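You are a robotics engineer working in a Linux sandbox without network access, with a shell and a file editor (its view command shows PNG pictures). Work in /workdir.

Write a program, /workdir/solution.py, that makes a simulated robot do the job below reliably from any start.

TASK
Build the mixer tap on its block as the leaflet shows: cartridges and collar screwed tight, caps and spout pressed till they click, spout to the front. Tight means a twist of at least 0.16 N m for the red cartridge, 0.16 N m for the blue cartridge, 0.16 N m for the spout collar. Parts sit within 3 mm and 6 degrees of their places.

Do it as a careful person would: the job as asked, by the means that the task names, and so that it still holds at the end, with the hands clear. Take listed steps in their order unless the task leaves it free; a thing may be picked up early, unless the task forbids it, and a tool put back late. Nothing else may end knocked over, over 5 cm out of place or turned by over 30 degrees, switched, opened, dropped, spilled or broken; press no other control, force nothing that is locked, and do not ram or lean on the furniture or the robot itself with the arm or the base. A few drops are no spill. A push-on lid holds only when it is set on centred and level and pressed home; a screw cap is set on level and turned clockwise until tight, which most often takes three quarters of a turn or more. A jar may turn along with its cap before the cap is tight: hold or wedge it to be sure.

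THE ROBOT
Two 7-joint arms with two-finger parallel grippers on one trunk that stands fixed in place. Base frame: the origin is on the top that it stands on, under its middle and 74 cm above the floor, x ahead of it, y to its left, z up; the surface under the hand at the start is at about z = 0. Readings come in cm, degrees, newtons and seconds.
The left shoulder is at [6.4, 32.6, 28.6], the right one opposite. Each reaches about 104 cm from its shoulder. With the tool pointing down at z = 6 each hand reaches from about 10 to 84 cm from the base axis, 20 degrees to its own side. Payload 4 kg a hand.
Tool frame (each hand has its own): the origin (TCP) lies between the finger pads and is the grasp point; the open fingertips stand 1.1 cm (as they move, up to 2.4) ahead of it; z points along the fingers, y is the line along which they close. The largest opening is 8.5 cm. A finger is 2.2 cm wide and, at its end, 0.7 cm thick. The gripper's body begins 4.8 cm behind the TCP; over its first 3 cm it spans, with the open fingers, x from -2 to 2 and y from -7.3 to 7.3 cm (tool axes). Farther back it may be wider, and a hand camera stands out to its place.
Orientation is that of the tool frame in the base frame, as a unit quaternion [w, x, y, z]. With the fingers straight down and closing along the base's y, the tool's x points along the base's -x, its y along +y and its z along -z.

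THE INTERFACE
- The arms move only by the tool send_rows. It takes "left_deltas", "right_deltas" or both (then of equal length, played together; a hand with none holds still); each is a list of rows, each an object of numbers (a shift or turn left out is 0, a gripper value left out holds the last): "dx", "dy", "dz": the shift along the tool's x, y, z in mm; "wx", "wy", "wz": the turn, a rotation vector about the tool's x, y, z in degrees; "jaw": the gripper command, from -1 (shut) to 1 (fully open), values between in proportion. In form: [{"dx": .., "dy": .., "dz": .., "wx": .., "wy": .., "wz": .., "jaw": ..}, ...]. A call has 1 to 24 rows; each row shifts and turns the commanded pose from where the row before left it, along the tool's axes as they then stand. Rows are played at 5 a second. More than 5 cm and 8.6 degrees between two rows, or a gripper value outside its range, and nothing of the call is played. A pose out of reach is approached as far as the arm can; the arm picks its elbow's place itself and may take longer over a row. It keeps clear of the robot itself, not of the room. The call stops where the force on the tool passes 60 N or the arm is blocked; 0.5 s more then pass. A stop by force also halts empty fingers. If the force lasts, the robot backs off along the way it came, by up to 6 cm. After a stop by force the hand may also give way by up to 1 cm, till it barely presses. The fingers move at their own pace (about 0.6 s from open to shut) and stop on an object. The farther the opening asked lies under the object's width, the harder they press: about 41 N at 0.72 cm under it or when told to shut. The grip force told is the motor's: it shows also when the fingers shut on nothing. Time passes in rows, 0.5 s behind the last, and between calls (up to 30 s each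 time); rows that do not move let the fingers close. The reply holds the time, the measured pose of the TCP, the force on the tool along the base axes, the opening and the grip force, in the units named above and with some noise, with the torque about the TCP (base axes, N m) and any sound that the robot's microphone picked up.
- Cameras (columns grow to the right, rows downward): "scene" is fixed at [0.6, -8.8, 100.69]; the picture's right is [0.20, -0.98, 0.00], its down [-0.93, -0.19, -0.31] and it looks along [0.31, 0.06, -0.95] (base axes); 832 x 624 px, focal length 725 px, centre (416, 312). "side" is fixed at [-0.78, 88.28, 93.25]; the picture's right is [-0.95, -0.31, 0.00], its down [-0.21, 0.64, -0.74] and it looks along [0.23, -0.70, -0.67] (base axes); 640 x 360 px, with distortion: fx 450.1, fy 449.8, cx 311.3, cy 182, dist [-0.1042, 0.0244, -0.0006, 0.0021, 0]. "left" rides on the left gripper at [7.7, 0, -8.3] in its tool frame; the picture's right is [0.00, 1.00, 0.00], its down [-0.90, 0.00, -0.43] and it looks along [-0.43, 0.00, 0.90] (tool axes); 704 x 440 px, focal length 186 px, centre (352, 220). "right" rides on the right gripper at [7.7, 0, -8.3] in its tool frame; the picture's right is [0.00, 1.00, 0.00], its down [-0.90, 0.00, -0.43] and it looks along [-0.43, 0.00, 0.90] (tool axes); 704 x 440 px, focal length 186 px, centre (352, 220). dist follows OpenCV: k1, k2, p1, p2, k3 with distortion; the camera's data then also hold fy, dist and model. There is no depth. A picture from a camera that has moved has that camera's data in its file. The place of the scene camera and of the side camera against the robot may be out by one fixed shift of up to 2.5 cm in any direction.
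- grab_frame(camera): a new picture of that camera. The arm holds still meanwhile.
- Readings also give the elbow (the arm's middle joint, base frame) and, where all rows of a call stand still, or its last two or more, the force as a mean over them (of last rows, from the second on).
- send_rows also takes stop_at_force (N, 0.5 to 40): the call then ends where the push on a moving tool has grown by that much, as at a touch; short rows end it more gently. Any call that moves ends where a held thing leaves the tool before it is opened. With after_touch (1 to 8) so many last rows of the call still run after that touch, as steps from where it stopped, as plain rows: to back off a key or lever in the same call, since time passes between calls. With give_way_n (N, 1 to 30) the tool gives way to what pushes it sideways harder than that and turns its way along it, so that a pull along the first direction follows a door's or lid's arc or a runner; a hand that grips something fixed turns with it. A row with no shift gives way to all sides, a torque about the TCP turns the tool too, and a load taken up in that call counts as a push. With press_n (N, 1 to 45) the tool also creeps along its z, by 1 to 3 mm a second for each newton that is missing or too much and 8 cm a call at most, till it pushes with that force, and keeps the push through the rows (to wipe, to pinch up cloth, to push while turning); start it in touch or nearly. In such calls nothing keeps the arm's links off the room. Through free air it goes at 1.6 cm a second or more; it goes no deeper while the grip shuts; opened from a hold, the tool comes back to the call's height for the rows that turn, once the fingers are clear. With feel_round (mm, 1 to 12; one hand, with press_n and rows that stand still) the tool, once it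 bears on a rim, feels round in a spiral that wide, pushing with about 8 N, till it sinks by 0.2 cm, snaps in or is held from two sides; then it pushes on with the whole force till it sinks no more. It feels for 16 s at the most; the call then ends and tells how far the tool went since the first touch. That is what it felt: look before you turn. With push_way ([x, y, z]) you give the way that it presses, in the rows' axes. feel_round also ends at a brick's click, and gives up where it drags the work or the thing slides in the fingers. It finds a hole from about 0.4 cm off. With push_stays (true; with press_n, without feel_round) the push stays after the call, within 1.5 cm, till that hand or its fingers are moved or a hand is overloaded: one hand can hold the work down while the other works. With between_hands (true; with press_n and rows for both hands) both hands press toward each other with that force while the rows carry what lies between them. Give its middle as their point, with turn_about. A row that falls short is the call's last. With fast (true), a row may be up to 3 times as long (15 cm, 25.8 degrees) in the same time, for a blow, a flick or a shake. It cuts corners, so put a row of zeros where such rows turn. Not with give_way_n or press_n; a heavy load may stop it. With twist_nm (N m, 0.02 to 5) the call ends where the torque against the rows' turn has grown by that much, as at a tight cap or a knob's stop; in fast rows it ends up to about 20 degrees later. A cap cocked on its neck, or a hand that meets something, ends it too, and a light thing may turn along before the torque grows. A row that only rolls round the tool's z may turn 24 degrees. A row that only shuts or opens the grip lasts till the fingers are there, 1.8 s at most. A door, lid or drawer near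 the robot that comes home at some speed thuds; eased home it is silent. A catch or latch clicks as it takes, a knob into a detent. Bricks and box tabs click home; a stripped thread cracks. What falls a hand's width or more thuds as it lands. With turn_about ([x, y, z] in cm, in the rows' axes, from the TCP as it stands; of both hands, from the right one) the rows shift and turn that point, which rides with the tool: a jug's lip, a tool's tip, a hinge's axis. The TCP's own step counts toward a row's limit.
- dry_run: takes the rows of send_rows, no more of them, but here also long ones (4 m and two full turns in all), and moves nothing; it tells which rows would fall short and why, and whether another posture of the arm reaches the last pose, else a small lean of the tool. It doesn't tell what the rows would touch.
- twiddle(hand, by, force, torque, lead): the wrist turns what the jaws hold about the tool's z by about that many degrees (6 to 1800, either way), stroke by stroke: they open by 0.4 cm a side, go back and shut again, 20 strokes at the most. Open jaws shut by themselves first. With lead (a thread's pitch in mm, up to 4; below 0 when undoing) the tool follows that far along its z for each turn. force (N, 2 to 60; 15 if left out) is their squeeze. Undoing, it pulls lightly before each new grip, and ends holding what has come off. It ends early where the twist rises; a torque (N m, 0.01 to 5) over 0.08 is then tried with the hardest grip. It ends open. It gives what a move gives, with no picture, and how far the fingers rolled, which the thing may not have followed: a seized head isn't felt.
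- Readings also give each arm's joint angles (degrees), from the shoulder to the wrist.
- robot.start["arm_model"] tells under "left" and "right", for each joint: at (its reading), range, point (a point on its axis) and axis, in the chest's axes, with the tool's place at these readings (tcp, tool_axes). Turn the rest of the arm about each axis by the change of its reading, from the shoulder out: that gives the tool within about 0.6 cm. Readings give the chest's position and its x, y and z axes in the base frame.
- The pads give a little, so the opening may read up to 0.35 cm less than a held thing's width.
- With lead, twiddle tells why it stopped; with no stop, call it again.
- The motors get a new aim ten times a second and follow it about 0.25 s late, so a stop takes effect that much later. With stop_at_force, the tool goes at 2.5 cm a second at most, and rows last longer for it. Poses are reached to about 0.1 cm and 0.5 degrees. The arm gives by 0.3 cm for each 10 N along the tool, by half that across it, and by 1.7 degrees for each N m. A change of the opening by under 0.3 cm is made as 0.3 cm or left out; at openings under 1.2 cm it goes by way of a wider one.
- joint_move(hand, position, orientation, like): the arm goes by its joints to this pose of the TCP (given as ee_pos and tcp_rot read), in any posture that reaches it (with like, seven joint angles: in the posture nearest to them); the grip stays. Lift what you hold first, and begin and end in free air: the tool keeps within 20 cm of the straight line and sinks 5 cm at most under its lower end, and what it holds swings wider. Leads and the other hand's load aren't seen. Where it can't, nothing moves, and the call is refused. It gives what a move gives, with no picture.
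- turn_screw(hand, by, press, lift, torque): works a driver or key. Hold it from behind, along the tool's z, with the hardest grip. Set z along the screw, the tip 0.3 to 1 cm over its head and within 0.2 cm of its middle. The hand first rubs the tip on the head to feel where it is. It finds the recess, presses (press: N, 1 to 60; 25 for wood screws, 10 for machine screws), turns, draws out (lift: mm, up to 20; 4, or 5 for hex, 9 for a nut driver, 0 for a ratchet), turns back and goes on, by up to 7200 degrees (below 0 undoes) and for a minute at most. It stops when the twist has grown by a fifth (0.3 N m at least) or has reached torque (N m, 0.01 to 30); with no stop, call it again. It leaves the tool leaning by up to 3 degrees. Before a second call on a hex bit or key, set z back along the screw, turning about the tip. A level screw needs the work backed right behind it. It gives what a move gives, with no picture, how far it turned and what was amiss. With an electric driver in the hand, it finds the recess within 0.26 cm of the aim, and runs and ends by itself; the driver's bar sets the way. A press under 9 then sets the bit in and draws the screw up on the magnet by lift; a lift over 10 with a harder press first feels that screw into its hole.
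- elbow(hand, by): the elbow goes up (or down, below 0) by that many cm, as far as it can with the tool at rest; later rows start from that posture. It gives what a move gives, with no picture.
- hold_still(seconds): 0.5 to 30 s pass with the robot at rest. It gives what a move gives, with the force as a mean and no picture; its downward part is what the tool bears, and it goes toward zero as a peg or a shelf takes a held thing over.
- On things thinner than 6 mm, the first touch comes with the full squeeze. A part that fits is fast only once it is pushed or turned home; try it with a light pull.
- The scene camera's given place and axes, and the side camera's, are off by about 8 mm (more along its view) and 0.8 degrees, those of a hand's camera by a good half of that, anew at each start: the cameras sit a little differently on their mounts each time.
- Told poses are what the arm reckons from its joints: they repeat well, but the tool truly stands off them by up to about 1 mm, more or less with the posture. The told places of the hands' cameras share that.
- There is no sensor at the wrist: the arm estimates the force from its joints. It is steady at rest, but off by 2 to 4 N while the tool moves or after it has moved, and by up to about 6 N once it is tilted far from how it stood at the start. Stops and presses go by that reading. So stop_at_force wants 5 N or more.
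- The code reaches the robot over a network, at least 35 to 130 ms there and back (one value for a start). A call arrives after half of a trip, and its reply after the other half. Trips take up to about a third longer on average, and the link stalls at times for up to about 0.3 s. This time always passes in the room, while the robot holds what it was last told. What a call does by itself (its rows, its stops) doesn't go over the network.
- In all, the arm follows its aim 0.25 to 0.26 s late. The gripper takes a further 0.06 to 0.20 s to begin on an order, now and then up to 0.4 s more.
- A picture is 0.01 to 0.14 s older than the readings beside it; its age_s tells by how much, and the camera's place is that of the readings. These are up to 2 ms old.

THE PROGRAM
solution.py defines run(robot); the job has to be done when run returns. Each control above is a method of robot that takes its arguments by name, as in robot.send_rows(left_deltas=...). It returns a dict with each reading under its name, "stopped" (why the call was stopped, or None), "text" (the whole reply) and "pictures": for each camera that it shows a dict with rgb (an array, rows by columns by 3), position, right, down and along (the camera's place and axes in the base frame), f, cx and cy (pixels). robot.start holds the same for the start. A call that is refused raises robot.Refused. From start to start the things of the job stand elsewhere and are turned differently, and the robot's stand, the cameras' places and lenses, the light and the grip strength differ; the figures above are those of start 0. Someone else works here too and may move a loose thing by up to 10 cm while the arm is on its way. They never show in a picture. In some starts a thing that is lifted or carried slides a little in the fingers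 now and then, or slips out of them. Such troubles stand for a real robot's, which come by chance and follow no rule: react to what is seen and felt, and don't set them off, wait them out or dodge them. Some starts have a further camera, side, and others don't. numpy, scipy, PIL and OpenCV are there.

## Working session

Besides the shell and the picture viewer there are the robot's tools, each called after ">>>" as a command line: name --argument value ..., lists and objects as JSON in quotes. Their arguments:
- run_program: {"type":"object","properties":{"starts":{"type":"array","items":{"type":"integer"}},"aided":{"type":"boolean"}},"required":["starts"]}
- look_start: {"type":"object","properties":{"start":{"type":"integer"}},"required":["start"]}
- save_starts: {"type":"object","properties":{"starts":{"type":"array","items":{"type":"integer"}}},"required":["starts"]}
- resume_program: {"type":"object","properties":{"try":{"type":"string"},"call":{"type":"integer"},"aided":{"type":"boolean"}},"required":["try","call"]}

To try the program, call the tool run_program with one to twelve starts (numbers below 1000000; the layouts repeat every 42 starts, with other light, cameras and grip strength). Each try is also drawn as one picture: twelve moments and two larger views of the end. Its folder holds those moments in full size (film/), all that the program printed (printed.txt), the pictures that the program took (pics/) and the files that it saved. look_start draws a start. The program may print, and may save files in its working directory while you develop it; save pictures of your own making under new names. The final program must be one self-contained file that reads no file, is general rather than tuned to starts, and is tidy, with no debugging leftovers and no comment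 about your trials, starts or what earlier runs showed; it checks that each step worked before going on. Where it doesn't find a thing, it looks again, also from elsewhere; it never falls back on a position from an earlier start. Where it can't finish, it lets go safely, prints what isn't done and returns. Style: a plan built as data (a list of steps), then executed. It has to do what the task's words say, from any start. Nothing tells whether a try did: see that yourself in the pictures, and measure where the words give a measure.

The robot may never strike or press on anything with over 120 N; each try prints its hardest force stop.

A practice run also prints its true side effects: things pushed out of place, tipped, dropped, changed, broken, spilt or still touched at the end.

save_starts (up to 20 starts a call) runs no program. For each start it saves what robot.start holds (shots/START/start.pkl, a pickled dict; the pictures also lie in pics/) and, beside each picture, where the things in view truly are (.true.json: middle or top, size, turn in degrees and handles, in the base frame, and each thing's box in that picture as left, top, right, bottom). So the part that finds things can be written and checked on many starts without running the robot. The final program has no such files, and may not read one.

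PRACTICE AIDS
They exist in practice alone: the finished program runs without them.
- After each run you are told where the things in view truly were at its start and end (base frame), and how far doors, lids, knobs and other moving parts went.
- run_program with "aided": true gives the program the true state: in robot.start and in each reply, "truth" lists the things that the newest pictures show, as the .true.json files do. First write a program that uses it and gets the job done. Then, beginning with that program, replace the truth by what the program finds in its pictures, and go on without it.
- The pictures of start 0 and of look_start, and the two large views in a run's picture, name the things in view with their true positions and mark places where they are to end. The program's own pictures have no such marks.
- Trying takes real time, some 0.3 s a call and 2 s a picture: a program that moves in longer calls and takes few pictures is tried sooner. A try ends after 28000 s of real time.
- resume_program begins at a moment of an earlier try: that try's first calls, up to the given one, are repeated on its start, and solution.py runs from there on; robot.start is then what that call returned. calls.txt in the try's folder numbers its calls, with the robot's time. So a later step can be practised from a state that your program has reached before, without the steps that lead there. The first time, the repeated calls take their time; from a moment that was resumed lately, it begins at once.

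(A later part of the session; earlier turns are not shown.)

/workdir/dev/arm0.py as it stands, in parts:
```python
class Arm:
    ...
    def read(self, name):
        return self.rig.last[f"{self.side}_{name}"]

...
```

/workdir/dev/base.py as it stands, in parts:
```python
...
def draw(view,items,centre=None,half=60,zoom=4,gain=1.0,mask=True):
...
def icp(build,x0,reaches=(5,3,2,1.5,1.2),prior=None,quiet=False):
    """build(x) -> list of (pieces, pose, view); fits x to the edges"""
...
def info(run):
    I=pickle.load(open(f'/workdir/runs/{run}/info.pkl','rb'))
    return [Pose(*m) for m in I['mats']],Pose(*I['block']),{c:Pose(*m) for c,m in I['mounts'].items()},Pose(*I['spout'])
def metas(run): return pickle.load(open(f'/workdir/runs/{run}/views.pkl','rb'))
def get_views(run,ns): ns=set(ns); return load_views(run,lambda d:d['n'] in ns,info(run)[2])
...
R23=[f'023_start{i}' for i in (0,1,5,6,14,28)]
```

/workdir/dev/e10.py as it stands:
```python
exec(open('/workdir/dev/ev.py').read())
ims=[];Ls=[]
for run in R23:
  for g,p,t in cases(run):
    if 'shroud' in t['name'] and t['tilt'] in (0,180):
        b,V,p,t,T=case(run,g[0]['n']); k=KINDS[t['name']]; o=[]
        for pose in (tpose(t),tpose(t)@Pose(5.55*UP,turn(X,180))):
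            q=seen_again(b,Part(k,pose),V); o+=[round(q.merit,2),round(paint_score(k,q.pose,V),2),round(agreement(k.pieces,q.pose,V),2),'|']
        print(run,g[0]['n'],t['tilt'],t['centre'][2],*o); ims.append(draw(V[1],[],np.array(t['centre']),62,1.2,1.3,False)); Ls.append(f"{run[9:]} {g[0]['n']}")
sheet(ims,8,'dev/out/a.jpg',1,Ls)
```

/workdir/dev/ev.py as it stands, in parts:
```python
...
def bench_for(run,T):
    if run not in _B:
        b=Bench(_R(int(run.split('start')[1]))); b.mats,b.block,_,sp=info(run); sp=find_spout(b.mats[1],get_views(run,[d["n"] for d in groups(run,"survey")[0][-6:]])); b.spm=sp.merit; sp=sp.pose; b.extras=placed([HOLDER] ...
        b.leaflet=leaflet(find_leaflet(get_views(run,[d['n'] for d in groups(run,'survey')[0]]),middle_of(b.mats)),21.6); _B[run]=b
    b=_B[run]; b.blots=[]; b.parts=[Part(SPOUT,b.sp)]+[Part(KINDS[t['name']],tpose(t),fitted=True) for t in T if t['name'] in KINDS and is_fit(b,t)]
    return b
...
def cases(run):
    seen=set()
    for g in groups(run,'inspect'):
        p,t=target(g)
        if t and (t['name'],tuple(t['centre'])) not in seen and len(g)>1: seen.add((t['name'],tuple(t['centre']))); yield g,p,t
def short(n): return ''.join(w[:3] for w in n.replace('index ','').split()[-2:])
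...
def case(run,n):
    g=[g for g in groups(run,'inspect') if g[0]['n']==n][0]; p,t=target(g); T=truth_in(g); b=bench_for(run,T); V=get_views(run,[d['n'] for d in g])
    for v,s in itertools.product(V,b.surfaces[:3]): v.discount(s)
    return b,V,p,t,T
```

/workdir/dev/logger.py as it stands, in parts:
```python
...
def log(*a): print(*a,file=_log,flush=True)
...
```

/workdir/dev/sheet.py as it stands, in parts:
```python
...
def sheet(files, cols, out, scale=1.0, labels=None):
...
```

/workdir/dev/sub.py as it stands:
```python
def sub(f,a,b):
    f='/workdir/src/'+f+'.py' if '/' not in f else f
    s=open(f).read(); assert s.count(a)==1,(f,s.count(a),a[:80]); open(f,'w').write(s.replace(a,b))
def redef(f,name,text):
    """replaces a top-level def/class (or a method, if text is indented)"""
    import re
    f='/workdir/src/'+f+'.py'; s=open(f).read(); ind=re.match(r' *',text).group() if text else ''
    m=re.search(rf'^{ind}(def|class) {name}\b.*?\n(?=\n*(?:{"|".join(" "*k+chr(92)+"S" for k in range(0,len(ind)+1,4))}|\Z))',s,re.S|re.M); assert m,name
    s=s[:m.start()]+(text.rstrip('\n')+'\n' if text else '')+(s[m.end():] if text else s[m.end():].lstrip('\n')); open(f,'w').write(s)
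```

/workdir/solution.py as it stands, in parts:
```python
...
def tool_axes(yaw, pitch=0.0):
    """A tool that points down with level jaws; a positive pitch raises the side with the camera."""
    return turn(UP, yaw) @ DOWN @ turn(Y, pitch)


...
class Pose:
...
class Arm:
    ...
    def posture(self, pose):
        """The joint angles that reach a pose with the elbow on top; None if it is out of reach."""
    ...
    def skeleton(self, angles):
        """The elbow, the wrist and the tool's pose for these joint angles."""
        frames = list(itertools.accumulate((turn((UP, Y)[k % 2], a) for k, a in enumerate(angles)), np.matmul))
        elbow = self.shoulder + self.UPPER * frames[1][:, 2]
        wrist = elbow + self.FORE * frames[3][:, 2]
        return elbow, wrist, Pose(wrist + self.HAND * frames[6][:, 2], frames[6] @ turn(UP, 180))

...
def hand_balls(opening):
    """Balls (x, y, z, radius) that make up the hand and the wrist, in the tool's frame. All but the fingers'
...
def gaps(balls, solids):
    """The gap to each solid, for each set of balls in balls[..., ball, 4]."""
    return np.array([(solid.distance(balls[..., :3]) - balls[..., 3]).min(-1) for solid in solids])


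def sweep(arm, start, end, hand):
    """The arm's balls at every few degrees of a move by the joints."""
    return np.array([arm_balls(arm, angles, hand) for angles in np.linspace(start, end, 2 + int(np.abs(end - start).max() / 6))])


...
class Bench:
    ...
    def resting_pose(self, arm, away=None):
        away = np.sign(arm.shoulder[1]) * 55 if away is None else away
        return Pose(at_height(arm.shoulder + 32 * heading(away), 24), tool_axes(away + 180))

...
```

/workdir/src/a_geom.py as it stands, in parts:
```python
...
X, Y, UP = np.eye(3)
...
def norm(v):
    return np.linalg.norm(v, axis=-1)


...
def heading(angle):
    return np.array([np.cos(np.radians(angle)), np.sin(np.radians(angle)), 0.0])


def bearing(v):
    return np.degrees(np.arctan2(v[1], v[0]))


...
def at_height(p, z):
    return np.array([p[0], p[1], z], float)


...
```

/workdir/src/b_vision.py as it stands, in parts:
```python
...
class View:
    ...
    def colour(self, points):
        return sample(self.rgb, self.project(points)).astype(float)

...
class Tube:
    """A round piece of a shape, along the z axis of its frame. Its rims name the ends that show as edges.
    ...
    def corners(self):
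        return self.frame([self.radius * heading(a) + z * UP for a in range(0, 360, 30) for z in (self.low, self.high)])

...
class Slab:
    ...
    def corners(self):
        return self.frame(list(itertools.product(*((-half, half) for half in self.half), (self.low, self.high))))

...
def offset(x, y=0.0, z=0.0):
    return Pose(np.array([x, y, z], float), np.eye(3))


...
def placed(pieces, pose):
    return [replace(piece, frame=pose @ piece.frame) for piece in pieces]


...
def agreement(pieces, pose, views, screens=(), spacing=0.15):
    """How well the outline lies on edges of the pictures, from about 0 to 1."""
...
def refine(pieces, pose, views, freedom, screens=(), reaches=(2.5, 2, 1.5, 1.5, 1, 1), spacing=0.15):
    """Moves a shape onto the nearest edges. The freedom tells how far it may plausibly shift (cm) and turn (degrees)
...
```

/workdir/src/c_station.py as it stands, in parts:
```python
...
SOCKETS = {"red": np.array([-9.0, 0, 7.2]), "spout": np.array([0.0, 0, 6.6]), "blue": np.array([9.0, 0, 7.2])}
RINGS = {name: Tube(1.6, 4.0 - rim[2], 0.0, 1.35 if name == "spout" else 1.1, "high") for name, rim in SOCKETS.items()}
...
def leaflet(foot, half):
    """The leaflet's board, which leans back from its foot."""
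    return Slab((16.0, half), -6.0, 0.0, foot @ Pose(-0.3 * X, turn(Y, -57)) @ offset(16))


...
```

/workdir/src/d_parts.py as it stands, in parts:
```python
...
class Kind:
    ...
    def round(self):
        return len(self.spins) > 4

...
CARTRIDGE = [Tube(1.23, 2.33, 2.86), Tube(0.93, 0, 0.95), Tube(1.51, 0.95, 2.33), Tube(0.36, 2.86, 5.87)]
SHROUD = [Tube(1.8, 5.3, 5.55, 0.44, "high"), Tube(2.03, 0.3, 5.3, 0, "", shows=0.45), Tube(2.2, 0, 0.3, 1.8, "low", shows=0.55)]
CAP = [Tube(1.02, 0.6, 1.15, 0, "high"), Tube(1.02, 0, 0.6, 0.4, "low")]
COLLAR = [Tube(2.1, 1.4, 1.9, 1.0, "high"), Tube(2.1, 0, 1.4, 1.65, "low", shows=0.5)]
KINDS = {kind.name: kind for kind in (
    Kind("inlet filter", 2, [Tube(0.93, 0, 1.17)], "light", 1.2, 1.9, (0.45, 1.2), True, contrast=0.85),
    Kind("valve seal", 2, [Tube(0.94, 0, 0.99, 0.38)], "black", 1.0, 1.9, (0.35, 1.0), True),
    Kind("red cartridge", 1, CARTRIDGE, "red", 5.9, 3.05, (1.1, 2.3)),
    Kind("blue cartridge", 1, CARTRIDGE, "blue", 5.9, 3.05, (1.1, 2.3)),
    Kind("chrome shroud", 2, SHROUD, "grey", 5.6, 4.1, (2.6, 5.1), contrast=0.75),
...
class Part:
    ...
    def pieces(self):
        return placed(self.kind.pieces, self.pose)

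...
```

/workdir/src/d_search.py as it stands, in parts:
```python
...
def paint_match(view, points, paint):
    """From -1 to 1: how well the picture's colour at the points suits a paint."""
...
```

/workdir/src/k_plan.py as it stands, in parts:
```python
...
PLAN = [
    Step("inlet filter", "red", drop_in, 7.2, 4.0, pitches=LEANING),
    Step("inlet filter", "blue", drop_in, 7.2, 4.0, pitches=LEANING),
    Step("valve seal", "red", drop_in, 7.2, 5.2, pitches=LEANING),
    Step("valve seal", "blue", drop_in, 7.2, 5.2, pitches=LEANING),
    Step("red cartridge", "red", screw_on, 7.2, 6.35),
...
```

View /workdir/dev/out/a.jpg

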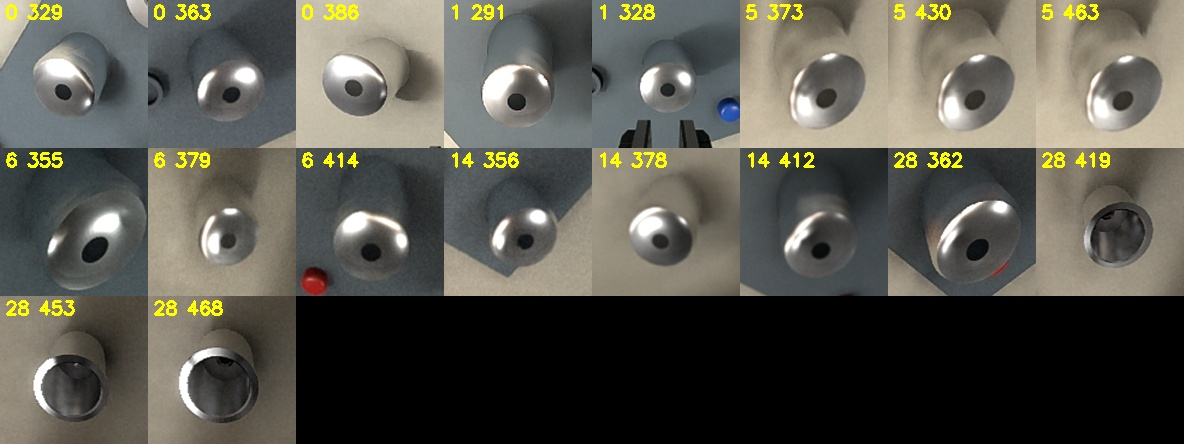

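```bash
cd /workdir && cat > dev/e11.py <<'E'
exec(open('/workdir/dev/ev.py').read())
for run in R23:
  for g,p,t in cases(run):
    if 'shroud' in t['name'] and t['tilt'] in (0,):
        b,V,p,t,T=case(run,g[0]['n']); k=KINDS[t['name']]; z=t['foot_top_z'][0]
        x=icp(lambda x:[([Tube(x[2],x[3]-.05,x[3],0,'high'),Tube(x[4],x[5],x[5]+.001,0,'high')],offset(x[0],x[1],z),v) for v in V],[*t['centre'][:2],1.8,5.55,.44,5.6],quiet=True,reaches=(3,2,1.5,1.2))
        print(run,g[0]['n'],z,x[:2]-t['centre'][:2],x[2:],[v.meta['cam'][0] for v in V])
E
python3 dev/e11.py
```

```text
023_start0 329 1.0 [-0.02 -0.01] [1.8  5.46 0.46 5.64] ['l', 'l', 'l']
023_start0 363 1.0 [-0.    0.08] [1.8  5.48 0.46 5.67] ['r', 'r', 'r']
023_start0 386 0.0 [0.03 0.03] [1.8  5.41 0.47 5.61] ['l', 'l', 'l']
023_start1 291 1.0 [-0.  0.] [1.8  5.42 0.48 5.63] ['l', 'l', 'l']
023_start1 328 1.0 [ 0.03 -0.  ] [1.8  5.46 0.47 5.66] ['r', 'r', 'r']
023_start5 373 0.0 [-0.03 -0.07] [1.8  5.34 0.46 5.55] ['l', 'l', 'l']
023_start5 430 0.0 [-0.05  0.  ] [1.79 5.34 0.46 5.54] ['l', 'l', 'l']
023_start5 463 0.0 [-0.05  0.04] [1.79 5.35 0.46 5.55] ['l', 'l', 'l']
023_start6 355 1.0 [ 0.01 -0.04] [1.81 5.45 0.48 5.64] ['r', 'r', 'r']
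023_start6 379 0.0 [-0.07 -0.02] [1.81 5.45 0.48 5.64] ['l', 'l', 'l']
023_start6 414 1.0 [ 0.04 -0.1 ] [1.8  5.41 0.45 5.61] ['l', 'l', 'l']
023_start14 356 1.0 [ 0.02 -0.01] [1.79 5.46 0.44 5.66] ['r', 'r', 'r']
023_start14 378 0.0 [ 0.02 -0.05] [1.78 5.31 0.45 5.54] ['l', 'l', 'l']
023_start14 412 1.0 [ 0.   -0.03] [1.8  5.39 0.43 5.58] ['l', 'l', 'l']
023_start28 362 1.0 [-0.05 -0.01] [1.79 5.46 0.47 5.65] ['l', 'l', 'l']
```

```bash
cd /workdir && python3 - <<'E'
exec(open('/workdir/dev/sub.py').read())
sub('d_parts','SHROUD = [Tube(1.8, 5.3, 5.55, 0.44, "high"), Tube(2.03, 0.3, 5.3, 0, "", shows=0.45), Tube(2.2, 0, 0.3, 1.8, "low", shows=0.55)]',
'''SHROUD = [Tube(1.8, 5.15, 5.42, 0, "high"), Tube(0.46, 5.58, 5.6, 0, "high"), Tube(2.03, 0.3, 5.15, 0, "", shows=0.45),
          Tube(2.2, 0, 0.3, 1.8, "low", shows=0.55)]''')
E
cat > dev/e11.py <<'E'
exec(open('/workdir/dev/ev.py').read())
from collections import defaultdict
S=defaultdict(list)
for run in R23:
  for g,p,t in cases(run):
    k=KINDS[t['name']]; u=k.pieces[0]
    if t['tilt']==0 and 'shroud' not in k.name:
        b,V,p,t,T=case(run,g[0]['n']); z=t['foot_top_z'][0]
        x=icp(lambda x:[([Tube(x[2],x[3]-.05,x[3],0,'high')]+[Tube(x[4],x[5],x[5]+.001,0,'high')]*(u.bore>0),offset(x[0],x[1],z),v) for v in V],[*t['centre'][:2],u.radius,u.high,u.bore or .1,u.high+.03],quiet=True,reaches=(2,1.5,1.2))
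        S[k.name].append(x[2:]-[u.radius,u.high,u.bore,u.high])
for k in S: print(k,len(S[k]),np.median(S[k],0),np.std(S[k],0))
E
python3 dev/e11.py; python3 dev/e10.py | cut -c1-70
```

```text
inlet filter 14 [ 0.01 -0.08  0.1   0.03] [0.02 0.05 0.   0.  ]
valve seal 12 [-0.01  0.01  0.01 -0.  ] [0.01 0.07 0.02 0.07]
red cartridge 6 [ 0.01 -0.03  0.1   0.03] [0.01 0.06 0.   0.  ]
blue cartridge 6 [ 0.01 -0.03  0.1   0.03] [0.01 0.06 0.   0.  ]
cross handle 10 [0.   0.01 0.02 0.01] [0.01 0.03 0.02 0.03]
red index cap 6 [ 0.01 -0.15  0.1   0.03] [0.02 0.11 0.   0.  ]
blue index cap 4 [ 0.02 -0.18  0.1   0.03] [0.01 0.06 0.   0.  ]
spout seal 1 [-0.    0.04  0.07  0.05] [0. 0. 0. 0.]
spout bush 2 [-0.01  0.01  0.02 -0.03] [0.   0.   0.01 0.  ]
spout collar 1 [ 0.01 -0.01  0.05  0.02] [0. 0. 0. 0.]
023_start0 329 0 3.8 1.77 0.97 0.49 | 0.71 0.5 0.25 |
023_start0 363 0 3.8 1.77 0.97 0.49 | 0.67 0.5 0.23 |
023_start0 386 0 2.8 2.19 0.97 0.6 | 0.85 0.5 0.29 |
023_start1 291 0 3.8 1.95 0.97 0.53 | 0.75 0.5 0.26 |
023_start1 328 0 3.8 1.94 0.97 0.54 | 0.87 0.5 0.3 |
023_start5 373 0 2.8 1.98 0.97 0.54 | 0.86 0.5 0.29 |
023_start5 430 0 2.8 1.95 0.97 0.53 | 0.85 0.5 0.29 |
023_start5 463 0 2.8 2.02 0.97 0.55 | 0.49 0.5 0.17 |
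023_start6 355 0 3.8 1.1 0.97 0.28 | 0.44 0.5 0.13 |
023_start6 379 0 2.8 1.43 0.97 0.39 | 0.53 0.5 0.18 |
023_start6 414 0 3.8 1.54 0.97 0.42 | 0.6 0.5 0.16 |
023_start14 356 0 3.8 1.71 0.97 0.47 | 0.64 0.5 0.22 |
023_start14 378 0 2.8 1.68 0.97 0.46 | 0.51 0.5 0.17 |
023_start14 412 0 3.8 1.89 0.97 0.52 | 0.69 0.5 0.23 |
023_start28 362 0 3.8 1.76 0.97 0.49 | 0.67 0.5 0.23 |
023_start28 419 180 2.8 1.16 0.97 0.32 | 1.38 0.5 0.38 |
023_start28 453 180 2.8 1.0 0.92 0.28 | 1.28 0.5 0.36 |
023_start28 468 180 2.8 0.88 0.96 0.24 | 1.43 0.5 0.39 |
```

```bash
cd /workdir && python3 - <<'E'
exec(open('/workdir/dev/sub.py').read())
sub('d_parts','CAP = [Tube(1.02, 0.6, 1.15, 0, "high")','CAP = [Tube(1.03, 0.6, 1.02, 0, "high")')
sub('d_parts','Tube(0.93, 0, 1.17)','Tube(0.94, 0.07, 1.13)')
E
grep -H "TROUBLE\|LOOK AROUND\|heard\|SIGHT WRONG" runs/023_*/log.txt | sed 's/runs.023_//;s/.log.txt//;s/, .push_way[^}]*//' | cut -c1-190 | head -70; grep -h "true in hand" -A1 runs/023_*/log.txt | grep -v "^--" | paste - - | awk '{print $NF}' | sort | tr '\n' ' '
```

```text
start0:TROUBLE in check_hold : the inlet filter has slid in the fingers
start0:510 r send_ {'press_n': 40} t 958.3 [36.36, -11.33, 15.08] F [-6.9, -6.7, 41.0] Tz 0.2 o 1.22 3  heard: snap
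start0:560 r send_ {'press_n': 20} t 1070.0 [18.37, -12.69, 14.12] F [-0.2, -1.0, 19.8] Tz 0.29 o 2.09 41  heard: snap
start0:TROUBLE in press_top : a move was stopped: stopped in row 2 (left hand): the held thing left the tool; the commanded pose is now the measured one
start0:TROUBLE in locate : no spout bush is to be seen
start0:TROUBLE in locate : no spout bush is to be seen
start0:TROUBLE in locate : no spout bush is to be seen
start0:TROUBLE in locate : no spout bush is to be seen
start0:TROUBLE in locate : no spout bush is to be seen
start0:TROUBLE in locate : no spout bush is to be seen
start0:TROUBLE in locate : no spout bush is to be seen
start1:473 r send_ {'press_n': 20} t 917.7 [37.25, -9.64, 14.17] F [-3.5, -3.2, 18.7] Tz -0.08 o 2.08 31  heard: snap
start1:TROUBLE in press_top : a move was stopped: stopped in row 2 (right hand): the held thing left the tool; the commanded pose is now the measured one
start1:TROUBLE in locate : no red index cap is to be seen
start1:TROUBLE in locate : no red index cap is to be seen
start1:TROUBLE in locate : no red index cap is to be seen
start1:TROUBLE in locate : no red index cap is to be seen
start1:TROUBLE in locate : no red index cap is to be seen
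start1:TROUBLE in locate : no red index cap is to be seen
start1:TROUBLE in locate : no red index cap is to be seen
start14:  SIGHT WRONG [0.09 0.34 0.  ] 0.30129099027131745 True
start14:541 l send_ {'press_n': 40} t 1053.8 [25.46, -12.38, 15.05] F [-5.8, 10.0, 40.5] Tz -0.07 o 1.48 9  heard: snap
start14:TROUBLE in press_top : a move was stopped: stopped in row 2 (left hand): the held thing left the tool; the commanded pose is now the measured one
start14:TROUBLE in locate : no red index cap is to be seen
start14:TROUBLE in locate : no red index cap is to be seen
start14:TROUBLE in locate : no red index cap is to be seen
start14:TROUBLE in locate : no red index cap is to be seen
start14:TROUBLE in locate : no red index cap is to be seen
start14:TROUBLE in locate : no red index cap is to be seen
start14:TROUBLE in locate : no red index cap is to be seen
start28:  SIGHT WRONG [-0.27  0.34  0.  ] 0.21583686906563515 True
start28:  SIGHT WRONG [ 0.01 -0.06  0.  ] 0.4097325258333593 False
start28:TROUBLE in take : the chrome shroud is not where it was seen
start28:LOOK AROUND [11.19 11.66  3.01]
start28:TROUBLE in take : the chrome shroud is not where it was seen
start28:TROUBLE in take : there is no clear way
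start28:TROUBLE in take : there is no clear way
start28:TROUBLE in take : the chrome shroud is not where it was seen
start28:TROUBLE in take : the chrome shroud is not where it was seen
start28:LOOK AROUND [ 1.55 10.37  2.98]
start28:TROUBLE in locate : no chrome shroud is to be seen
start28:TROUBLE in locate : no chrome shroud is to be seen
start5:TROUBLE in take : the inlet filter is not where it was seen
start5:LOOK AROUND [28.5 28.1  1.6]
start5:TROUBLE in lower_to : the chrome shroud does not go into its place
start5:TROUBLE in take : a move was stopped: stopped (right hand): the force on the tool passed its limit at 71 N (the readings are from after the stop); the commanded pose is now the measur
start5:605 r send_ {'press_n': 40} t 1196.3 [17.26, -9.95, 15.06] F [-1.0, -8.4, 39.7] Tz 0.03 o 1.19 3  heard: snap
start5:654 r send_ {'press_n': 20} t 1297.4 [29.89, 2.99, 14.15] F [-0.7, -3.7, 19.7] Tz 0.05 o 2.09 42  heard: snap
start5:682 l send_  t 1359.7 [42.05, -6.98, 8.53] F [0.2, -1.4, 0.0] Tz 0.1 o 1.87 0 stopped in row 3 (left hand): the held thing left the tool heard: thud
start5:TROUBLE in set_down : a move was stopped: stopped in row 3 (left hand): the held thing left the tool; the commanded pose is now the measured one
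start5:LOOK AROUND [42.05 -6.98  8.53]
start5:TROUBLE in take : the fingers met something beside the spout
start5:TROUBLE in take : the fingers met something beside the spout
start5:TROUBLE in take : the fingers met something beside the spout
start5:TROUBLE in take : the fingers met something beside the spout
start5:TROUBLE in take : the fingers met something beside the spout
start5:TROUBLE in take : the fingers met something beside the spout
start5:TROUBLE in take : the fingers met something beside the spout
start5:TROUBLE in take : the fingers met something beside the spout
start6:LOOK AROUND [ 15.  -26.    1.9]
start6:TROUBLE in take : a move was stopped: stopped (right hand): the force on the tool passed its limit at 61 N (the readings are from after the stop); the commanded pose is now the measur
start6:TROUBLE in take : a move was stopped: stopped (right hand): the arm was blocked (hand on something outside); the commanded pose is now the measured one
start6:583 r send_ {'press_n': 20} t 1156.5 [36.4, -6.32, 14.13] F [-2.0, 4.8, 5.2] Tz 0.19 o 2.07 39  heard: snap
start6:TROUBLE in press_top : a move was stopped: stopped in row 2 (right hand): the held thing left the tool; the commanded pose is now the measured one
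start6:TROUBLE in locate : no red index cap is to be seen
start6:TROUBLE in view_mats : a move was stopped: stopped (right hand): the force on the tool passed its limit at 60 N (the readings are from after the stop); the commanded pose is now the m
start6:TROUBLE in locate : no red index cap is to be seen
start6:TROUBLE in locate : no red index cap is to be seen
start6:TROUBLE in locate : no red index cap is to be seen
0.15 0.22 0.22 0.23 0.24 0.24 0.25 0.25 0.25 0.26 0.27 0.27 0.27 0.28 0.29 0.29 0.3 0.3 0.3 0.31 0.31 0.31 0.32 0.32 0.32 0.32 0.33 0.34 0.35 0.35 0.35 0.35 0.36 0.36 0.36 0.36 0.37 0.37 0.37 0.37 0.37 0.37 0.37 0.37 0.38 0.38 0.39 0.39 0.4 0.4 0.4 0.41 0.41 0.41 0.42 0.42 0.42 0.42 0.43 0.43 0.43 0.44 0.44 0.44 0.44 0.45 0.45 0.47 0.48 0.55 fingers 
```

```bash
cd /workdir && cat > dev/e12.py <<'E'
exec(open('/workdir/dev/ev.py').read())
ims=[];Ls=[]
for run in R23:
    mats,block,_,_=info(run); D=[d for d in metas(run) if d['tag'] in ('fit inlet filter','fit valve seal','fit spout seal')]
    for v in get_views(run,[d['n'] for d in D]):
        name=min(SOCKETS,key=lambda s:norm(block(SOCKETS[s])-v.eye)); k=KINDS[v.meta['tag'][4:]]; st=[s for s in PLAN if s.kind is k][0]
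        rim=refine([RINGS[name]],offset(*block(SOCKETS[name])),[v],(.3,.3,0,0,0,0),spacing=.1); P=offset(*at_height(rim.p,st.home)); S=placed([RINGS[name]],rim)
        q=refine(k.pieces,P,[v],(.1,.1,0,0,0,0),S,(2,1.5,1))
        pts=P(np.array([heading(a) for a in range(0,360,30)])*.7*k.radius+k.height*UP); c=np.log(v.colour(pts)+14).mean(0)
        print(run[4:],short(k.name),name,(v.eye-rim.p).round(1),'ring',round(agreement([RINGS[name]],rim,[v]),2),'part',round(agreement(k.pieces,q,[v],S),2),'light',round(c.mean()-v.brightness,2),(c-c[1])[[0,2]],[round(float(paint_match(v,pts,p).mean()),1) for p in ('light','black','orange')])
        ims.append(draw(v,[],rim.p,36,1.6,1.3,False)); Ls.append(f"{run[9:]} {short(k.name)}")
sheet(ims,10,'dev/out/a.jpg',1,Ls)
E
python3 dev/e12.py
```

```text
start0 inlfil red [ 0.5 -0.3 12.1] ring 0.62 part 0.48 light -0.66 [ 0.04 -0.06] [0.8, -0.1, -1.0]
start0 inlfil blue [ 0.1 -0.4 12.1] ring 0.63 part 0.54 light -1.11 [ 0.04 -0.06] [-0.3, 0.9, -1.0]
start0 valsea red [ 0.1 -0.4 12.1] ring 0.6 part 0.47 light -1.58 [ 0.03 -0.04] [-1.0, 1.0, -1.0]
start0 valsea blue [-0.2 -0.5 10.5] ring 0.63 part 0.36 light -1.46 [ 0.02 -0.03] [-1.0, 1.0, -1.0]
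start0 sposea spout [ 0.3 -0.5 12. ] ring 0.73 part 0.45 light -1.13 [ 0.55 -0.52] [-1.0, -1.0, 1.0]
start1 inlfil red [-0.2  0.2 12. ] ring 0.61 part 0.46 light -0.69 [ 0.07 -0.09] [0.7, -0.1, -1.0]
start1 inlfil blue [ 0.   0.2 14. ] ring 0.61 part 0.6 light -1.23 [ 0.07 -0.09] [-0.4, 1.0, -1.0]
start1 valsea red [-0.2  0.2 11.9] ring 0.6 part 0.45 light -1.36 [ 0.06 -0.07] [-0.9, 1.0, -1.0]
start1 valsea blue [-0.6  0.  10.5] ring 0.58 part 0.4 light -1.35 [ 0.02 -0.03] [-0.8, 1.0, -1.0]
start5 inlfil red [-0.3  0.4 12.9] ring 0.65 part 0.48 light -0.99 [ 0.03 -0.06] [-0.1, 0.3, -1.0]
start5 inlfil blue [ 0.1  0.5 11.1] ring 0.67 part 0.51 light -0.72 [ 0.06 -0.08] [0.4, -0.1, -1.0]
start5 valsea red [ 0.1  0.6 13.1] ring 0.7 part 0.32 light -1.5 [ 0.03 -0.03] [-0.9, 1.0, -1.0]
start5 valsea blue [-0.5 -0.4 10.8] ring 0.63 part 0.48 light -1.41 [ 0.02 -0.02] [-0.9, 1.0, -1.0]
start5 sposea spout [-0.1  0.4 10.8] ring 0.68 part 0.56 light -1.13 [ 0.55 -0.56] [-1.0, -1.0, 1.0]
start6 inlfil red [-0.1 -0.1 12.9] ring 0.66 part 0.43 light -0.84 [ 0.02 -0.08] [0.3, 0.2, -1.0]
start6 inlfil blue [-0.3  0.  10.8] ring 0.59 part 0.4 light -0.73 [ 0.06 -0.11] [0.8, -0.1, -1.0]
start6 valsea red [-0.2 -0.1 10.7] ring 0.56 part 0.44 light -1.4 [ 0.03 -0.04] [-1.0, 1.0, -1.0]
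start6 valsea blue [-0.3  0.  10.7] ring 0.62 part 0.49 light -1.41 [ 0.07 -0.05] [-1.0, 1.0, -1.0]
start14 inlfil red [-0.2 -0.3 12.8] ring 0.69 part 0.44 light -0.68 [ 0.06 -0.07] [0.6, -0.3, -1.0]
start14 inlfil blue [ 0.6  0.4 13.5] ring 0.79 part 0.43 light -0.61 [ 0.04 -0.06] [0.9, -0.5, -1.0]
start14 valsea red [ 0.5 -0.  13.6] ring 0.75 part 0.55 light -1.41 [ 0.02 -0.03] [-1.0, 1.0, -1.0]
start14 valsea blue [ 0.5  0.4 13.6] ring 0.76 part 0.52 light -1.32 [ 0.04 -0.02] [-0.9, 1.0, -1.0]
start28 inlfil red [-0.3  0.  11.6] ring 0.63 part 0.42 light -0.58 [ 0.06 -0.06] [0.8, -0.4, -1.0]
start28 inlfil blue [-0.   0.2 11.6] ring 0.62 part 0.49 light -0.74 [ 0.04 -0.05] [0.6, -0.1, -1.0]
start28 valsea red [-0.1  0.3 13.6] ring 0.71 part 0.48 light -1.25 [ 0.03 -0.05] [-0.7, 1.0, -1.0]
start28 valsea blue [-0.   0.1 11.7] ring 0.6 part 0.45 light -1.36 [ 0.01 -0.03] [-1.0, 1.0, -1.0]
```

View /workdir/dev/out/a.jpg

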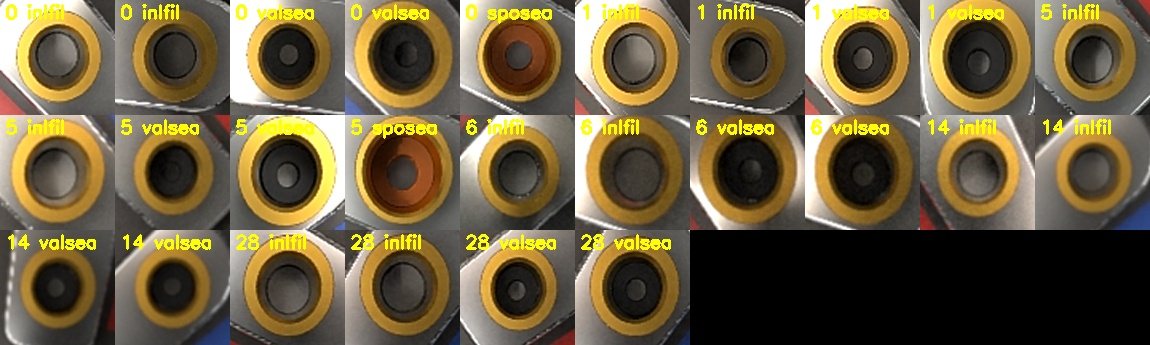

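```bash
cd /workdir && grep -n -B9 "TROUBLE in take : a move\|TROUBLE in view" runs/023_start6/log.txt | grep -v " pic \|stock" | cut -c1-210 | head -40; grep -B4 -A1 "TROUBLE in check_hold" runs/023_start0/log.txt | cut -c1-200; grep "^take inlet\|sighted" runs/023_start0/log.txt | head -4 | cut -c1-200
```

```text
676-544 l joint  t 1064.5 [12.32, 14.79, 12.46] F [-2.4, -1.7, -2.6] Tz -0.14 o 1.55 0 q [ 78  14  -1 135   7  45  15] 
678-546 l joint  t 1067.1 [5.53, 17.63, 13.19] F [-3.1, -3.5, -0.4] Tz -0.45 o 1.55 0 q [ 55  17  -1 139 -22  51 -18] 
681-take red index cap right [ 9.8  11.6   0.65] tilt 0 tool 0 hold [0.   0.   2.73] cost 0.1 | true [9.8, 11.6, 0.7] tilt 0 yaw 30.0 z [0.0, 1.3]
682-548 l joint  t 1073.4 [24.38, 59.23, 24.0] F [-0.9, -0.1, -0.8] Tz -0.06 o 1.55 0 q [-52   6   3 113   0  61   1] 
683-549 r joint  t 1077.5 [36.77, -28.38, 19.59] F [-1.6, 1.2, 7.1] Tz 0.16 o 1.66 0 q [ 22  17   0 112  16  64 -10] stopped (right hand): the force on the tool passed its limit at 61 N (the readings are from a
684:TROUBLE in take : a move was stopped: stopped (right hand): the force on the tool passed its limit at 61 N (the readings are from after the stop); the commanded pose is now the measured one
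--
689-554 l joint  t 1092.3 [12.6, 14.66, 12.43] F [-3.9, -1.5, -1.6] Tz -0.15 o 1.55 0 q [ 79  14   0 135   8  45  15] 
691-556 l joint  t 1094.9 [5.75, 17.55, 13.14] F [-2.9, -1.7, -1.7] Tz -0.17 o 1.55 0 q [ 54  17  -1 139 -22  51 -18] 
694-take red index cap right [ 9.8  11.6   0.65] tilt 0 tool 0 hold [0.   0.   2.73] cost 0.1 | true [9.8, 11.6, 0.7] tilt 0 yaw 30.0 z [0.0, 1.3]
695-558 l joint  t 1101.2 [24.33, 59.2, 24.0] F [-1.1, -1.0, -0.9] Tz -0.02 o 1.55 0 q [-53   6   2 113   0  60   0] 
696-559 r joint  t 1105.9 [38.83, -23.23, 21.74] F [-0.6, -0.1, -2.9] Tz 0.3 o 1.48 0 q [ 37  17  -2 111  28  65 -23] stopped (right hand): the arm was blocked (hand on something outside)
697:TROUBLE in take : a move was stopped: stopped (right hand): the arm was blocked (hand on something outside); the commanded pose is now the measured one
--
881-723 l joint  t 1400.0 [39.11, 45.22, 12.72] F [0.2, -1.4, 0.4] Tz -0.06 o 1.55 0 q [-22  21  -2 119   1  40 119] 
883-725 l joint  t 1401.8 [24.95, 46.54, 12.68] F [-1.5, -1.7, 1.0] Tz -0.05 o 1.55 0 q [-33   9   4 139  -1  32 117] 
885-727 l joint  t 1408.6 [24.41, 59.18, 24.0] F [-1.9, -1.3, 0.7] Tz 0.01 o 1.55 0 q [-52   6   3 113   0  61   1] 
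886-728 r joint  t 1416.2 [21.14, -28.59, 26.64] F [-1.1, -1.0, 0.3] Tz 0.2 o 1.15 0 q [  12  -19   -2  129   -1   70 -134] 
888-730 r joint  t 1418.5 [28.13, -27.78, 18.93] F [-0.4, 2.0, -2.2] Tz 0.25 o 1.18 0 q [  13   -1    0  133    0   48 -120] stopped (right hand): the force on the tool passed its limit at 60 N (the readings ar
889:TROUBLE in view_mats : a move was stopped: stopped (right hand): the force on the tool passed its limit at 60 N (the readings are from after the stop); the commanded pose is now the measured one
119 l send_  t 226.1 [24.24, -40.36, 12.9] F [-0.6, 0.3, -2.6] Tz -0.04 o 1.87 41 
120 l joint  t 230.6 [18.34, -12.52, 13.16] F [-0.8, -0.9, -0.4] Tz -0.18 o 1.87 41 q [ 74  24   0 118  -1  18   2] 
121 pic over inlet filter 148_left.png
  true in hand (array([ 0.06, -0.01,  0.01]), 0)
TROUBLE in check_hold : the inlet filter has slid in the fingers
122 l send_  t 231.6 [18.34, -12.52, 16.21] F [-0.1, -0.2, 0.0] Tz -0.09 o 1.87 41 
take inlet filter left [20.8 23.4  0.6] tilt 0 tool 20 hold [0.93 0.   2.86] cost 1.6 | true [20.8, 23.4, 0.6] tilt 0 yaw 156.0 z [0.0, 1.2]
  sighted [0.01 0.  ] 0.36
take inlet filter left [ 24.2 -40.5   1.6] tilt 0 tool 20 hold [-0.93 -0.    2.86] cost 1.9 | true [24.2, -40.5, 1.6] tilt 0 yaw 151.0 z [1.0, 2.2]
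  sighted [0.03 0.04] 0.69
```

```bash
cd /workdir && grep "^[0-9]* r " runs/023_start6/log.txt | awk '$1>=528 && $1<=566' | cut -c1-150; grep -n "^549\|^559\|^730" runs/023_start6/calls.txt | cut -c1-400; python3 - <<'E'
exec(open('/workdir/dev/ev.py').read())
b=bench_for('023_start6',[]); print([m.p for m in b.mats],bearing(b.mats[0].R[:,0]),b.leaflet.corners().round(0),b.sp.p,b.block.p,[a.shoulder for a in b.arms])
E
```

```text
549 r joint  t 1077.5 [36.77, -28.38, 19.59] F [-1.6, 1.2, 7.1] Tz 0.16 o 1.66 0 q [ 22  17   0 112  16  64 -10] stopped (right hand): the force on th
550 r send_  t 1078.5 [36.8, -28.53, 22.29] F [0.5, -0.7, -2.7] Tz -0.05 o 1.37 0 
551 r joint  t 1082.7 [24.32, -59.26, 24.02] F [-1.9, 1.2, -0.8] Tz 0.1 o 1.33 0 q [-50   6   6 113   0  60   1] 
559 r joint  t 1105.9 [38.83, -23.23, 21.74] F [-0.6, -0.1, -2.9] Tz 0.3 o 1.48 0 q [ 37  17  -2 111  28  65 -23] stopped (right hand): the arm was bl
560 r send_  t 1106.8 [38.81, -23.25, 23.33] F [0.6, -1.6, -2.7] Tz -0.06 o 1.33 0 
561 r joint  t 1111.6 [24.35, -59.21, 24.01] F [-1.6, 2.5, -1.9] Tz 0.05 o 1.33 0 q [-55   6   0 113   0  61   1] 
549:549 1077.5 s joint_move
559:559 1105.9 s joint_move
730:730 1418.5 s joint_move
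[array([36.91, 30.29,  0.  ]), array([ 28.92, -28.14,   0.  ])] -6.69835958938116 [[ 53. -23.  -3.]
 [ 48. -22.   0.]
 [ 60.  20.  -3.]
 [ 55.  21.   0.]
 [ 70. -25.  24.]
 [ 66. -25.  27.]
 [ 77.  17.  24.]
 [ 72.  18.  27.]] [ 40.28 -34.44   1.  ] [27.48 -5.34  0.  ] [array([ 6.01, 33.  , 28.59]), array([  6.01, -33.  ,  28.59])]
```

View /workdir/runs/023_start6/film.png

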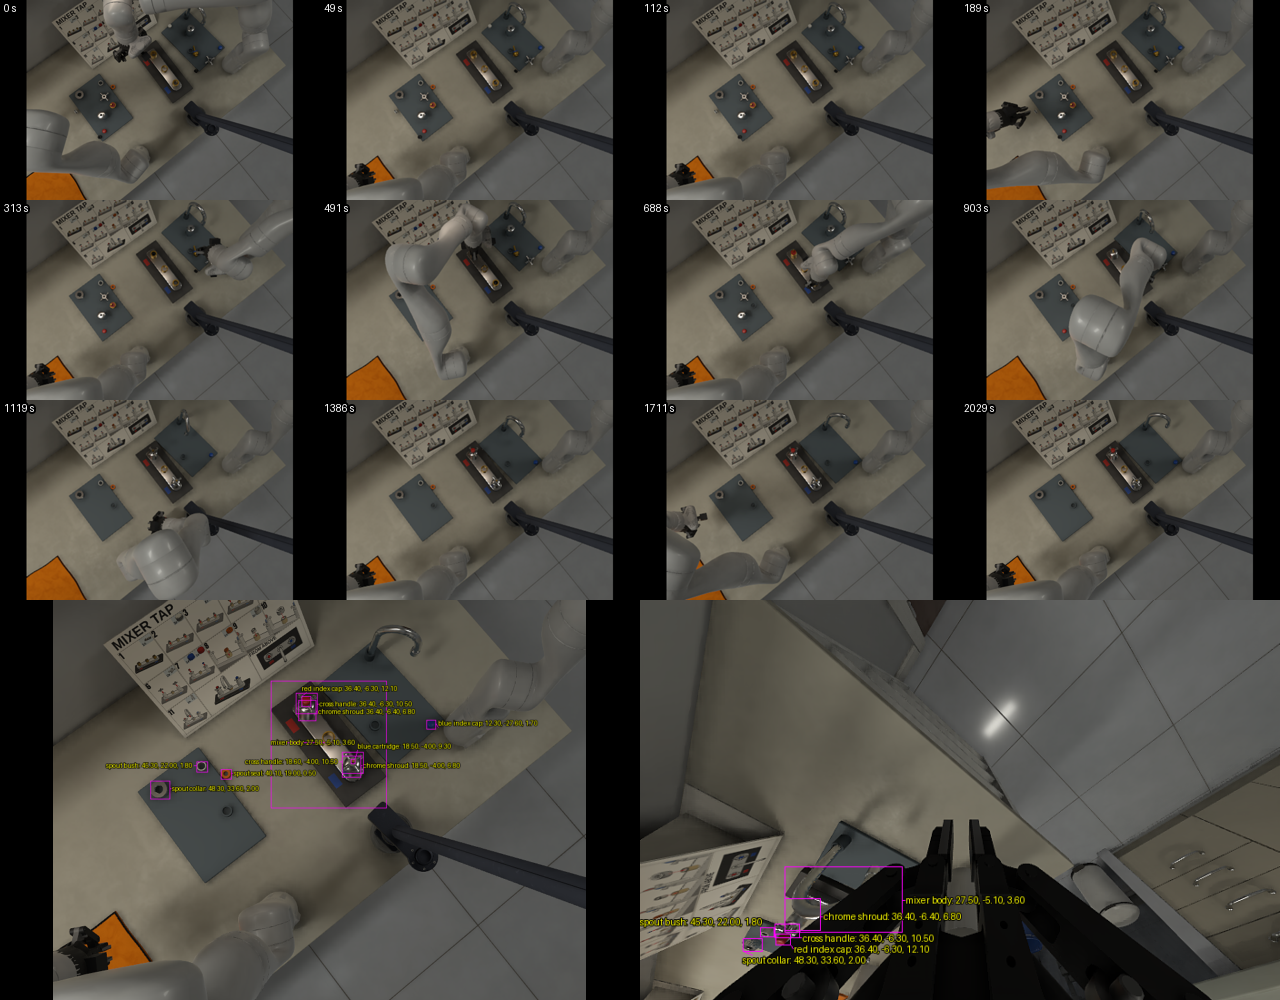

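```bash
cd /workdir && grep "^[0-9]* r " runs/023_start6/log.txt | awk '$1>=440 && $1<=580' | cut -c1-130 | tail -16;  grep SURVEYED runs/023_start6/log.txt; sed -n '/def go(/,/def resting_pose/p' runs/023_start6/solution.py; python3 - <<'E'
exec(open('/workdir/dev/ev.py').read())
b=bench_for('023_start6',[]); a=b.arms[1]; r=b.resting_pose(a); q0=a.posture(r); print(q0,a.signs)
for z in (7,10,13,16,19):
    g=Pose(np.array([9.8,11.6,z]),tool_axes(-80)); q=a.posture(g); S=sweep(a,q0,q,hand_balls(1.5))
    print(z,q,gaps(S,b.parts[0].pieces).min(),[a.skeleton(q0+(q-q0)*t)[2].p for t in (.4,.55)])
E
```

```text
549 r joint  t 1077.5 [36.77, -28.38, 19.59] F [-1.6, 1.2, 7.1] Tz 0.16 o 1.66 0 q [ 22  17   0 112  16  64 -10] stopped (right ha
550 r send_  t 1078.5 [36.8, -28.53, 22.29] F [0.5, -0.7, -2.7] Tz -0.05 o 1.37 0 
551 r joint  t 1082.7 [24.32, -59.26, 24.02] F [-1.9, 1.2, -0.8] Tz 0.1 o 1.33 0 q [-50   6   6 113   0  60   1] 
559 r joint  t 1105.9 [38.83, -23.23, 21.74] F [-0.6, -0.1, -2.9] Tz 0.3 o 1.48 0 q [ 37  17  -2 111  28  65 -23] stopped (right h
560 r send_  t 1106.8 [38.81, -23.25, 23.33] F [0.6, -1.6, -2.7] Tz -0.06 o 1.33 0 
561 r joint  t 1111.6 [24.35, -59.21, 24.01] F [-1.6, 2.5, -1.9] Tz 0.05 o 1.33 0 q [-55   6   0 113   0  61   1] 
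569 r joint  t 1137.2 [9.77, 11.63, 13.66] F [-0.9, 0.4, -0.6] Tz 0.09 o 1.33 0 q [ 84  30  -2 101   1  50   4] 
570 r send_  t 1138.6 [9.78, 11.66, 6.18] F [-1.6, -0.1, -0.2] Tz 0.25 o 1.33 0 
571 r send_  t 1139.6 [9.78, 11.63, 6.27] F [-1.9, 0.4, -1.4] Tz 0.23 o 3.44 0 
573 r send_ {'stop_at_force': 8} t 1141.9 [9.8, 11.62, 2.65] F [-0.1, 1.6, 2.4] Tz 0.31 o 3.44 0 
574 r send_  t 1143.6 [9.81, 11.63, 2.67] F [0.0, 1.5, 2.4] Tz 0.31 o 2.07 39 
575 r send_  t 1145.2 [9.81, 11.6, 7.22] F [-1.8, 1.1, -3.2] Tz -0.08 o 2.07 39 
576 r send_  t 1146.3 [9.74, 11.61, 11.74] F [-1.1, 1.7, -1.3] Tz 0.11 o 2.07 39 
577 r joint  t 1149.0 [36.48, -6.61, 17.85] F [-2.3, 1.1, -1.7] Tz 0.2 o 2.07 38 q [ 41  21   0 106   0  53   2] 
579 r send_  t 1150.3 [36.43, -6.6, 15.87] F [-1.2, 0.6, 0.7] Tz 0.34 o 2.07 39 
580 r send_  t 1151.1 [36.44, -6.57, 15.21] F [-0.9, 0.3, -0.9] Tz 0.44 o 2.07 39 
SURVEYED spout [ 40.3  -34.46   1.  ] 0.33 180 3s
    def go(self, arm, goal):
        """Takes the tool to a pose while the other arm rests."""
        for other in self.working:
            if other is not arm:
                self.rest(other)
        self.travel(arm, goal)

    def crossing(self, arm, start, angles, goal):
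        """The lowest poses above a start and a goal between which a move by the joints is clear, or None."""
        hand, solids, ways = self.hand(arm), self.solids(arm) + self.crowd(), []
        for height in np.arange(min(start.p[2], goal.p[2]), CEILING + 1, 1.5):
            up, over = (Pose(at_height(pose.p, max(height, pose.p[2])), pose.R) for pose in (start, goal))
            first, last = angles if up.p[2] <= start.p[2] + 0.2 else arm.posture(up), arm.posture(over)
            if first is not None and last is not None:
                ways.append((gaps(sweep(arm, first, last, hand), solids).min(), up, over))
                if ways[-1][0] > 1.8:
                    break
        gap, up, over = max(ways, key=lambda way: way[0], default=(0, None, None))
        return (up, over, goal) if gap > 0.7 else None

    def route(self, arm, goal):
        """One crossing to the goal, or else two, with the arm drawn in between them."""
        direct = self.crossing(arm, arm.aim, arm.angles, goal)
        if direct:
            return [direct]
        here, there = (bearing(pose.p - arm.shoulder) for pose in (arm.aim, goal))
        for via in (self.resting_pose(arm, away) for away in (there, here, (here + there) / 2)):
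            legs = [self.crossing(arm, arm.aim, arm.angles, via), self.crossing(arm, via, arm.posture(via), goal)]
            if all(legs):
                return legs
        raise NoWay("there is no clear way")

    def travel(self, arm, goal):
        """Takes the tool to a pose in free air: straight up as far as needed, across by the joints, straight down."""
        if arm.posture(goal) is None:
            raise NoWay("the place is out of reach")
        for up, over, end in self.route(arm, goal):
            if up.p[2] > arm.aim.p[2] + 0.2:
                unhindered(arm.glide(up))
            unhindered(arm.swing_to(over))
            if over.p[2] > end.p[2]:
                unhindered(arm.glide(end, 2.0))

    def resting_pose(self, arm, away=None):
[-55.     6.31   0.   113.14   0.    60.56  -0.  ] [ 1.  1. -1.  1. -1.  1. -1.]
7 [ 85.14  36.48   0.   104.61   0.    38.91 -14.86] 2.5296433571843653 [array([ 44.01, -32.3 ,  18.16]), array([ 43.05, -17.97,  15.62])]
10 [ 85.14  33.32   0.   103.16   0.    43.53 -14.86] 2.8069542300881722 [array([ 43.73, -32.3 ,  19.25]), array([ 42.79, -18.08,  17.17])]
13 [ 85.14  30.41   0.   101.31   0.    48.28 -14.86] 3.311545382984888 [array([ 43.52, -32.31,  20.35]), array([ 42.57, -18.17,  18.71])]
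16 [ 85.14  27.78   0.    99.09   0.    53.14 -14.86] 3.9219310843099855 [array([ 43.36, -32.31,  21.44]), array([ 42.42, -18.23,  20.26])]
19 [ 85.14  25.45   0.    96.48   0.    58.07 -14.86] 4.58104274159415 [array([ 43.26, -32.31,  22.54]), array([ 42.32, -18.27,  21.8 ])]
```

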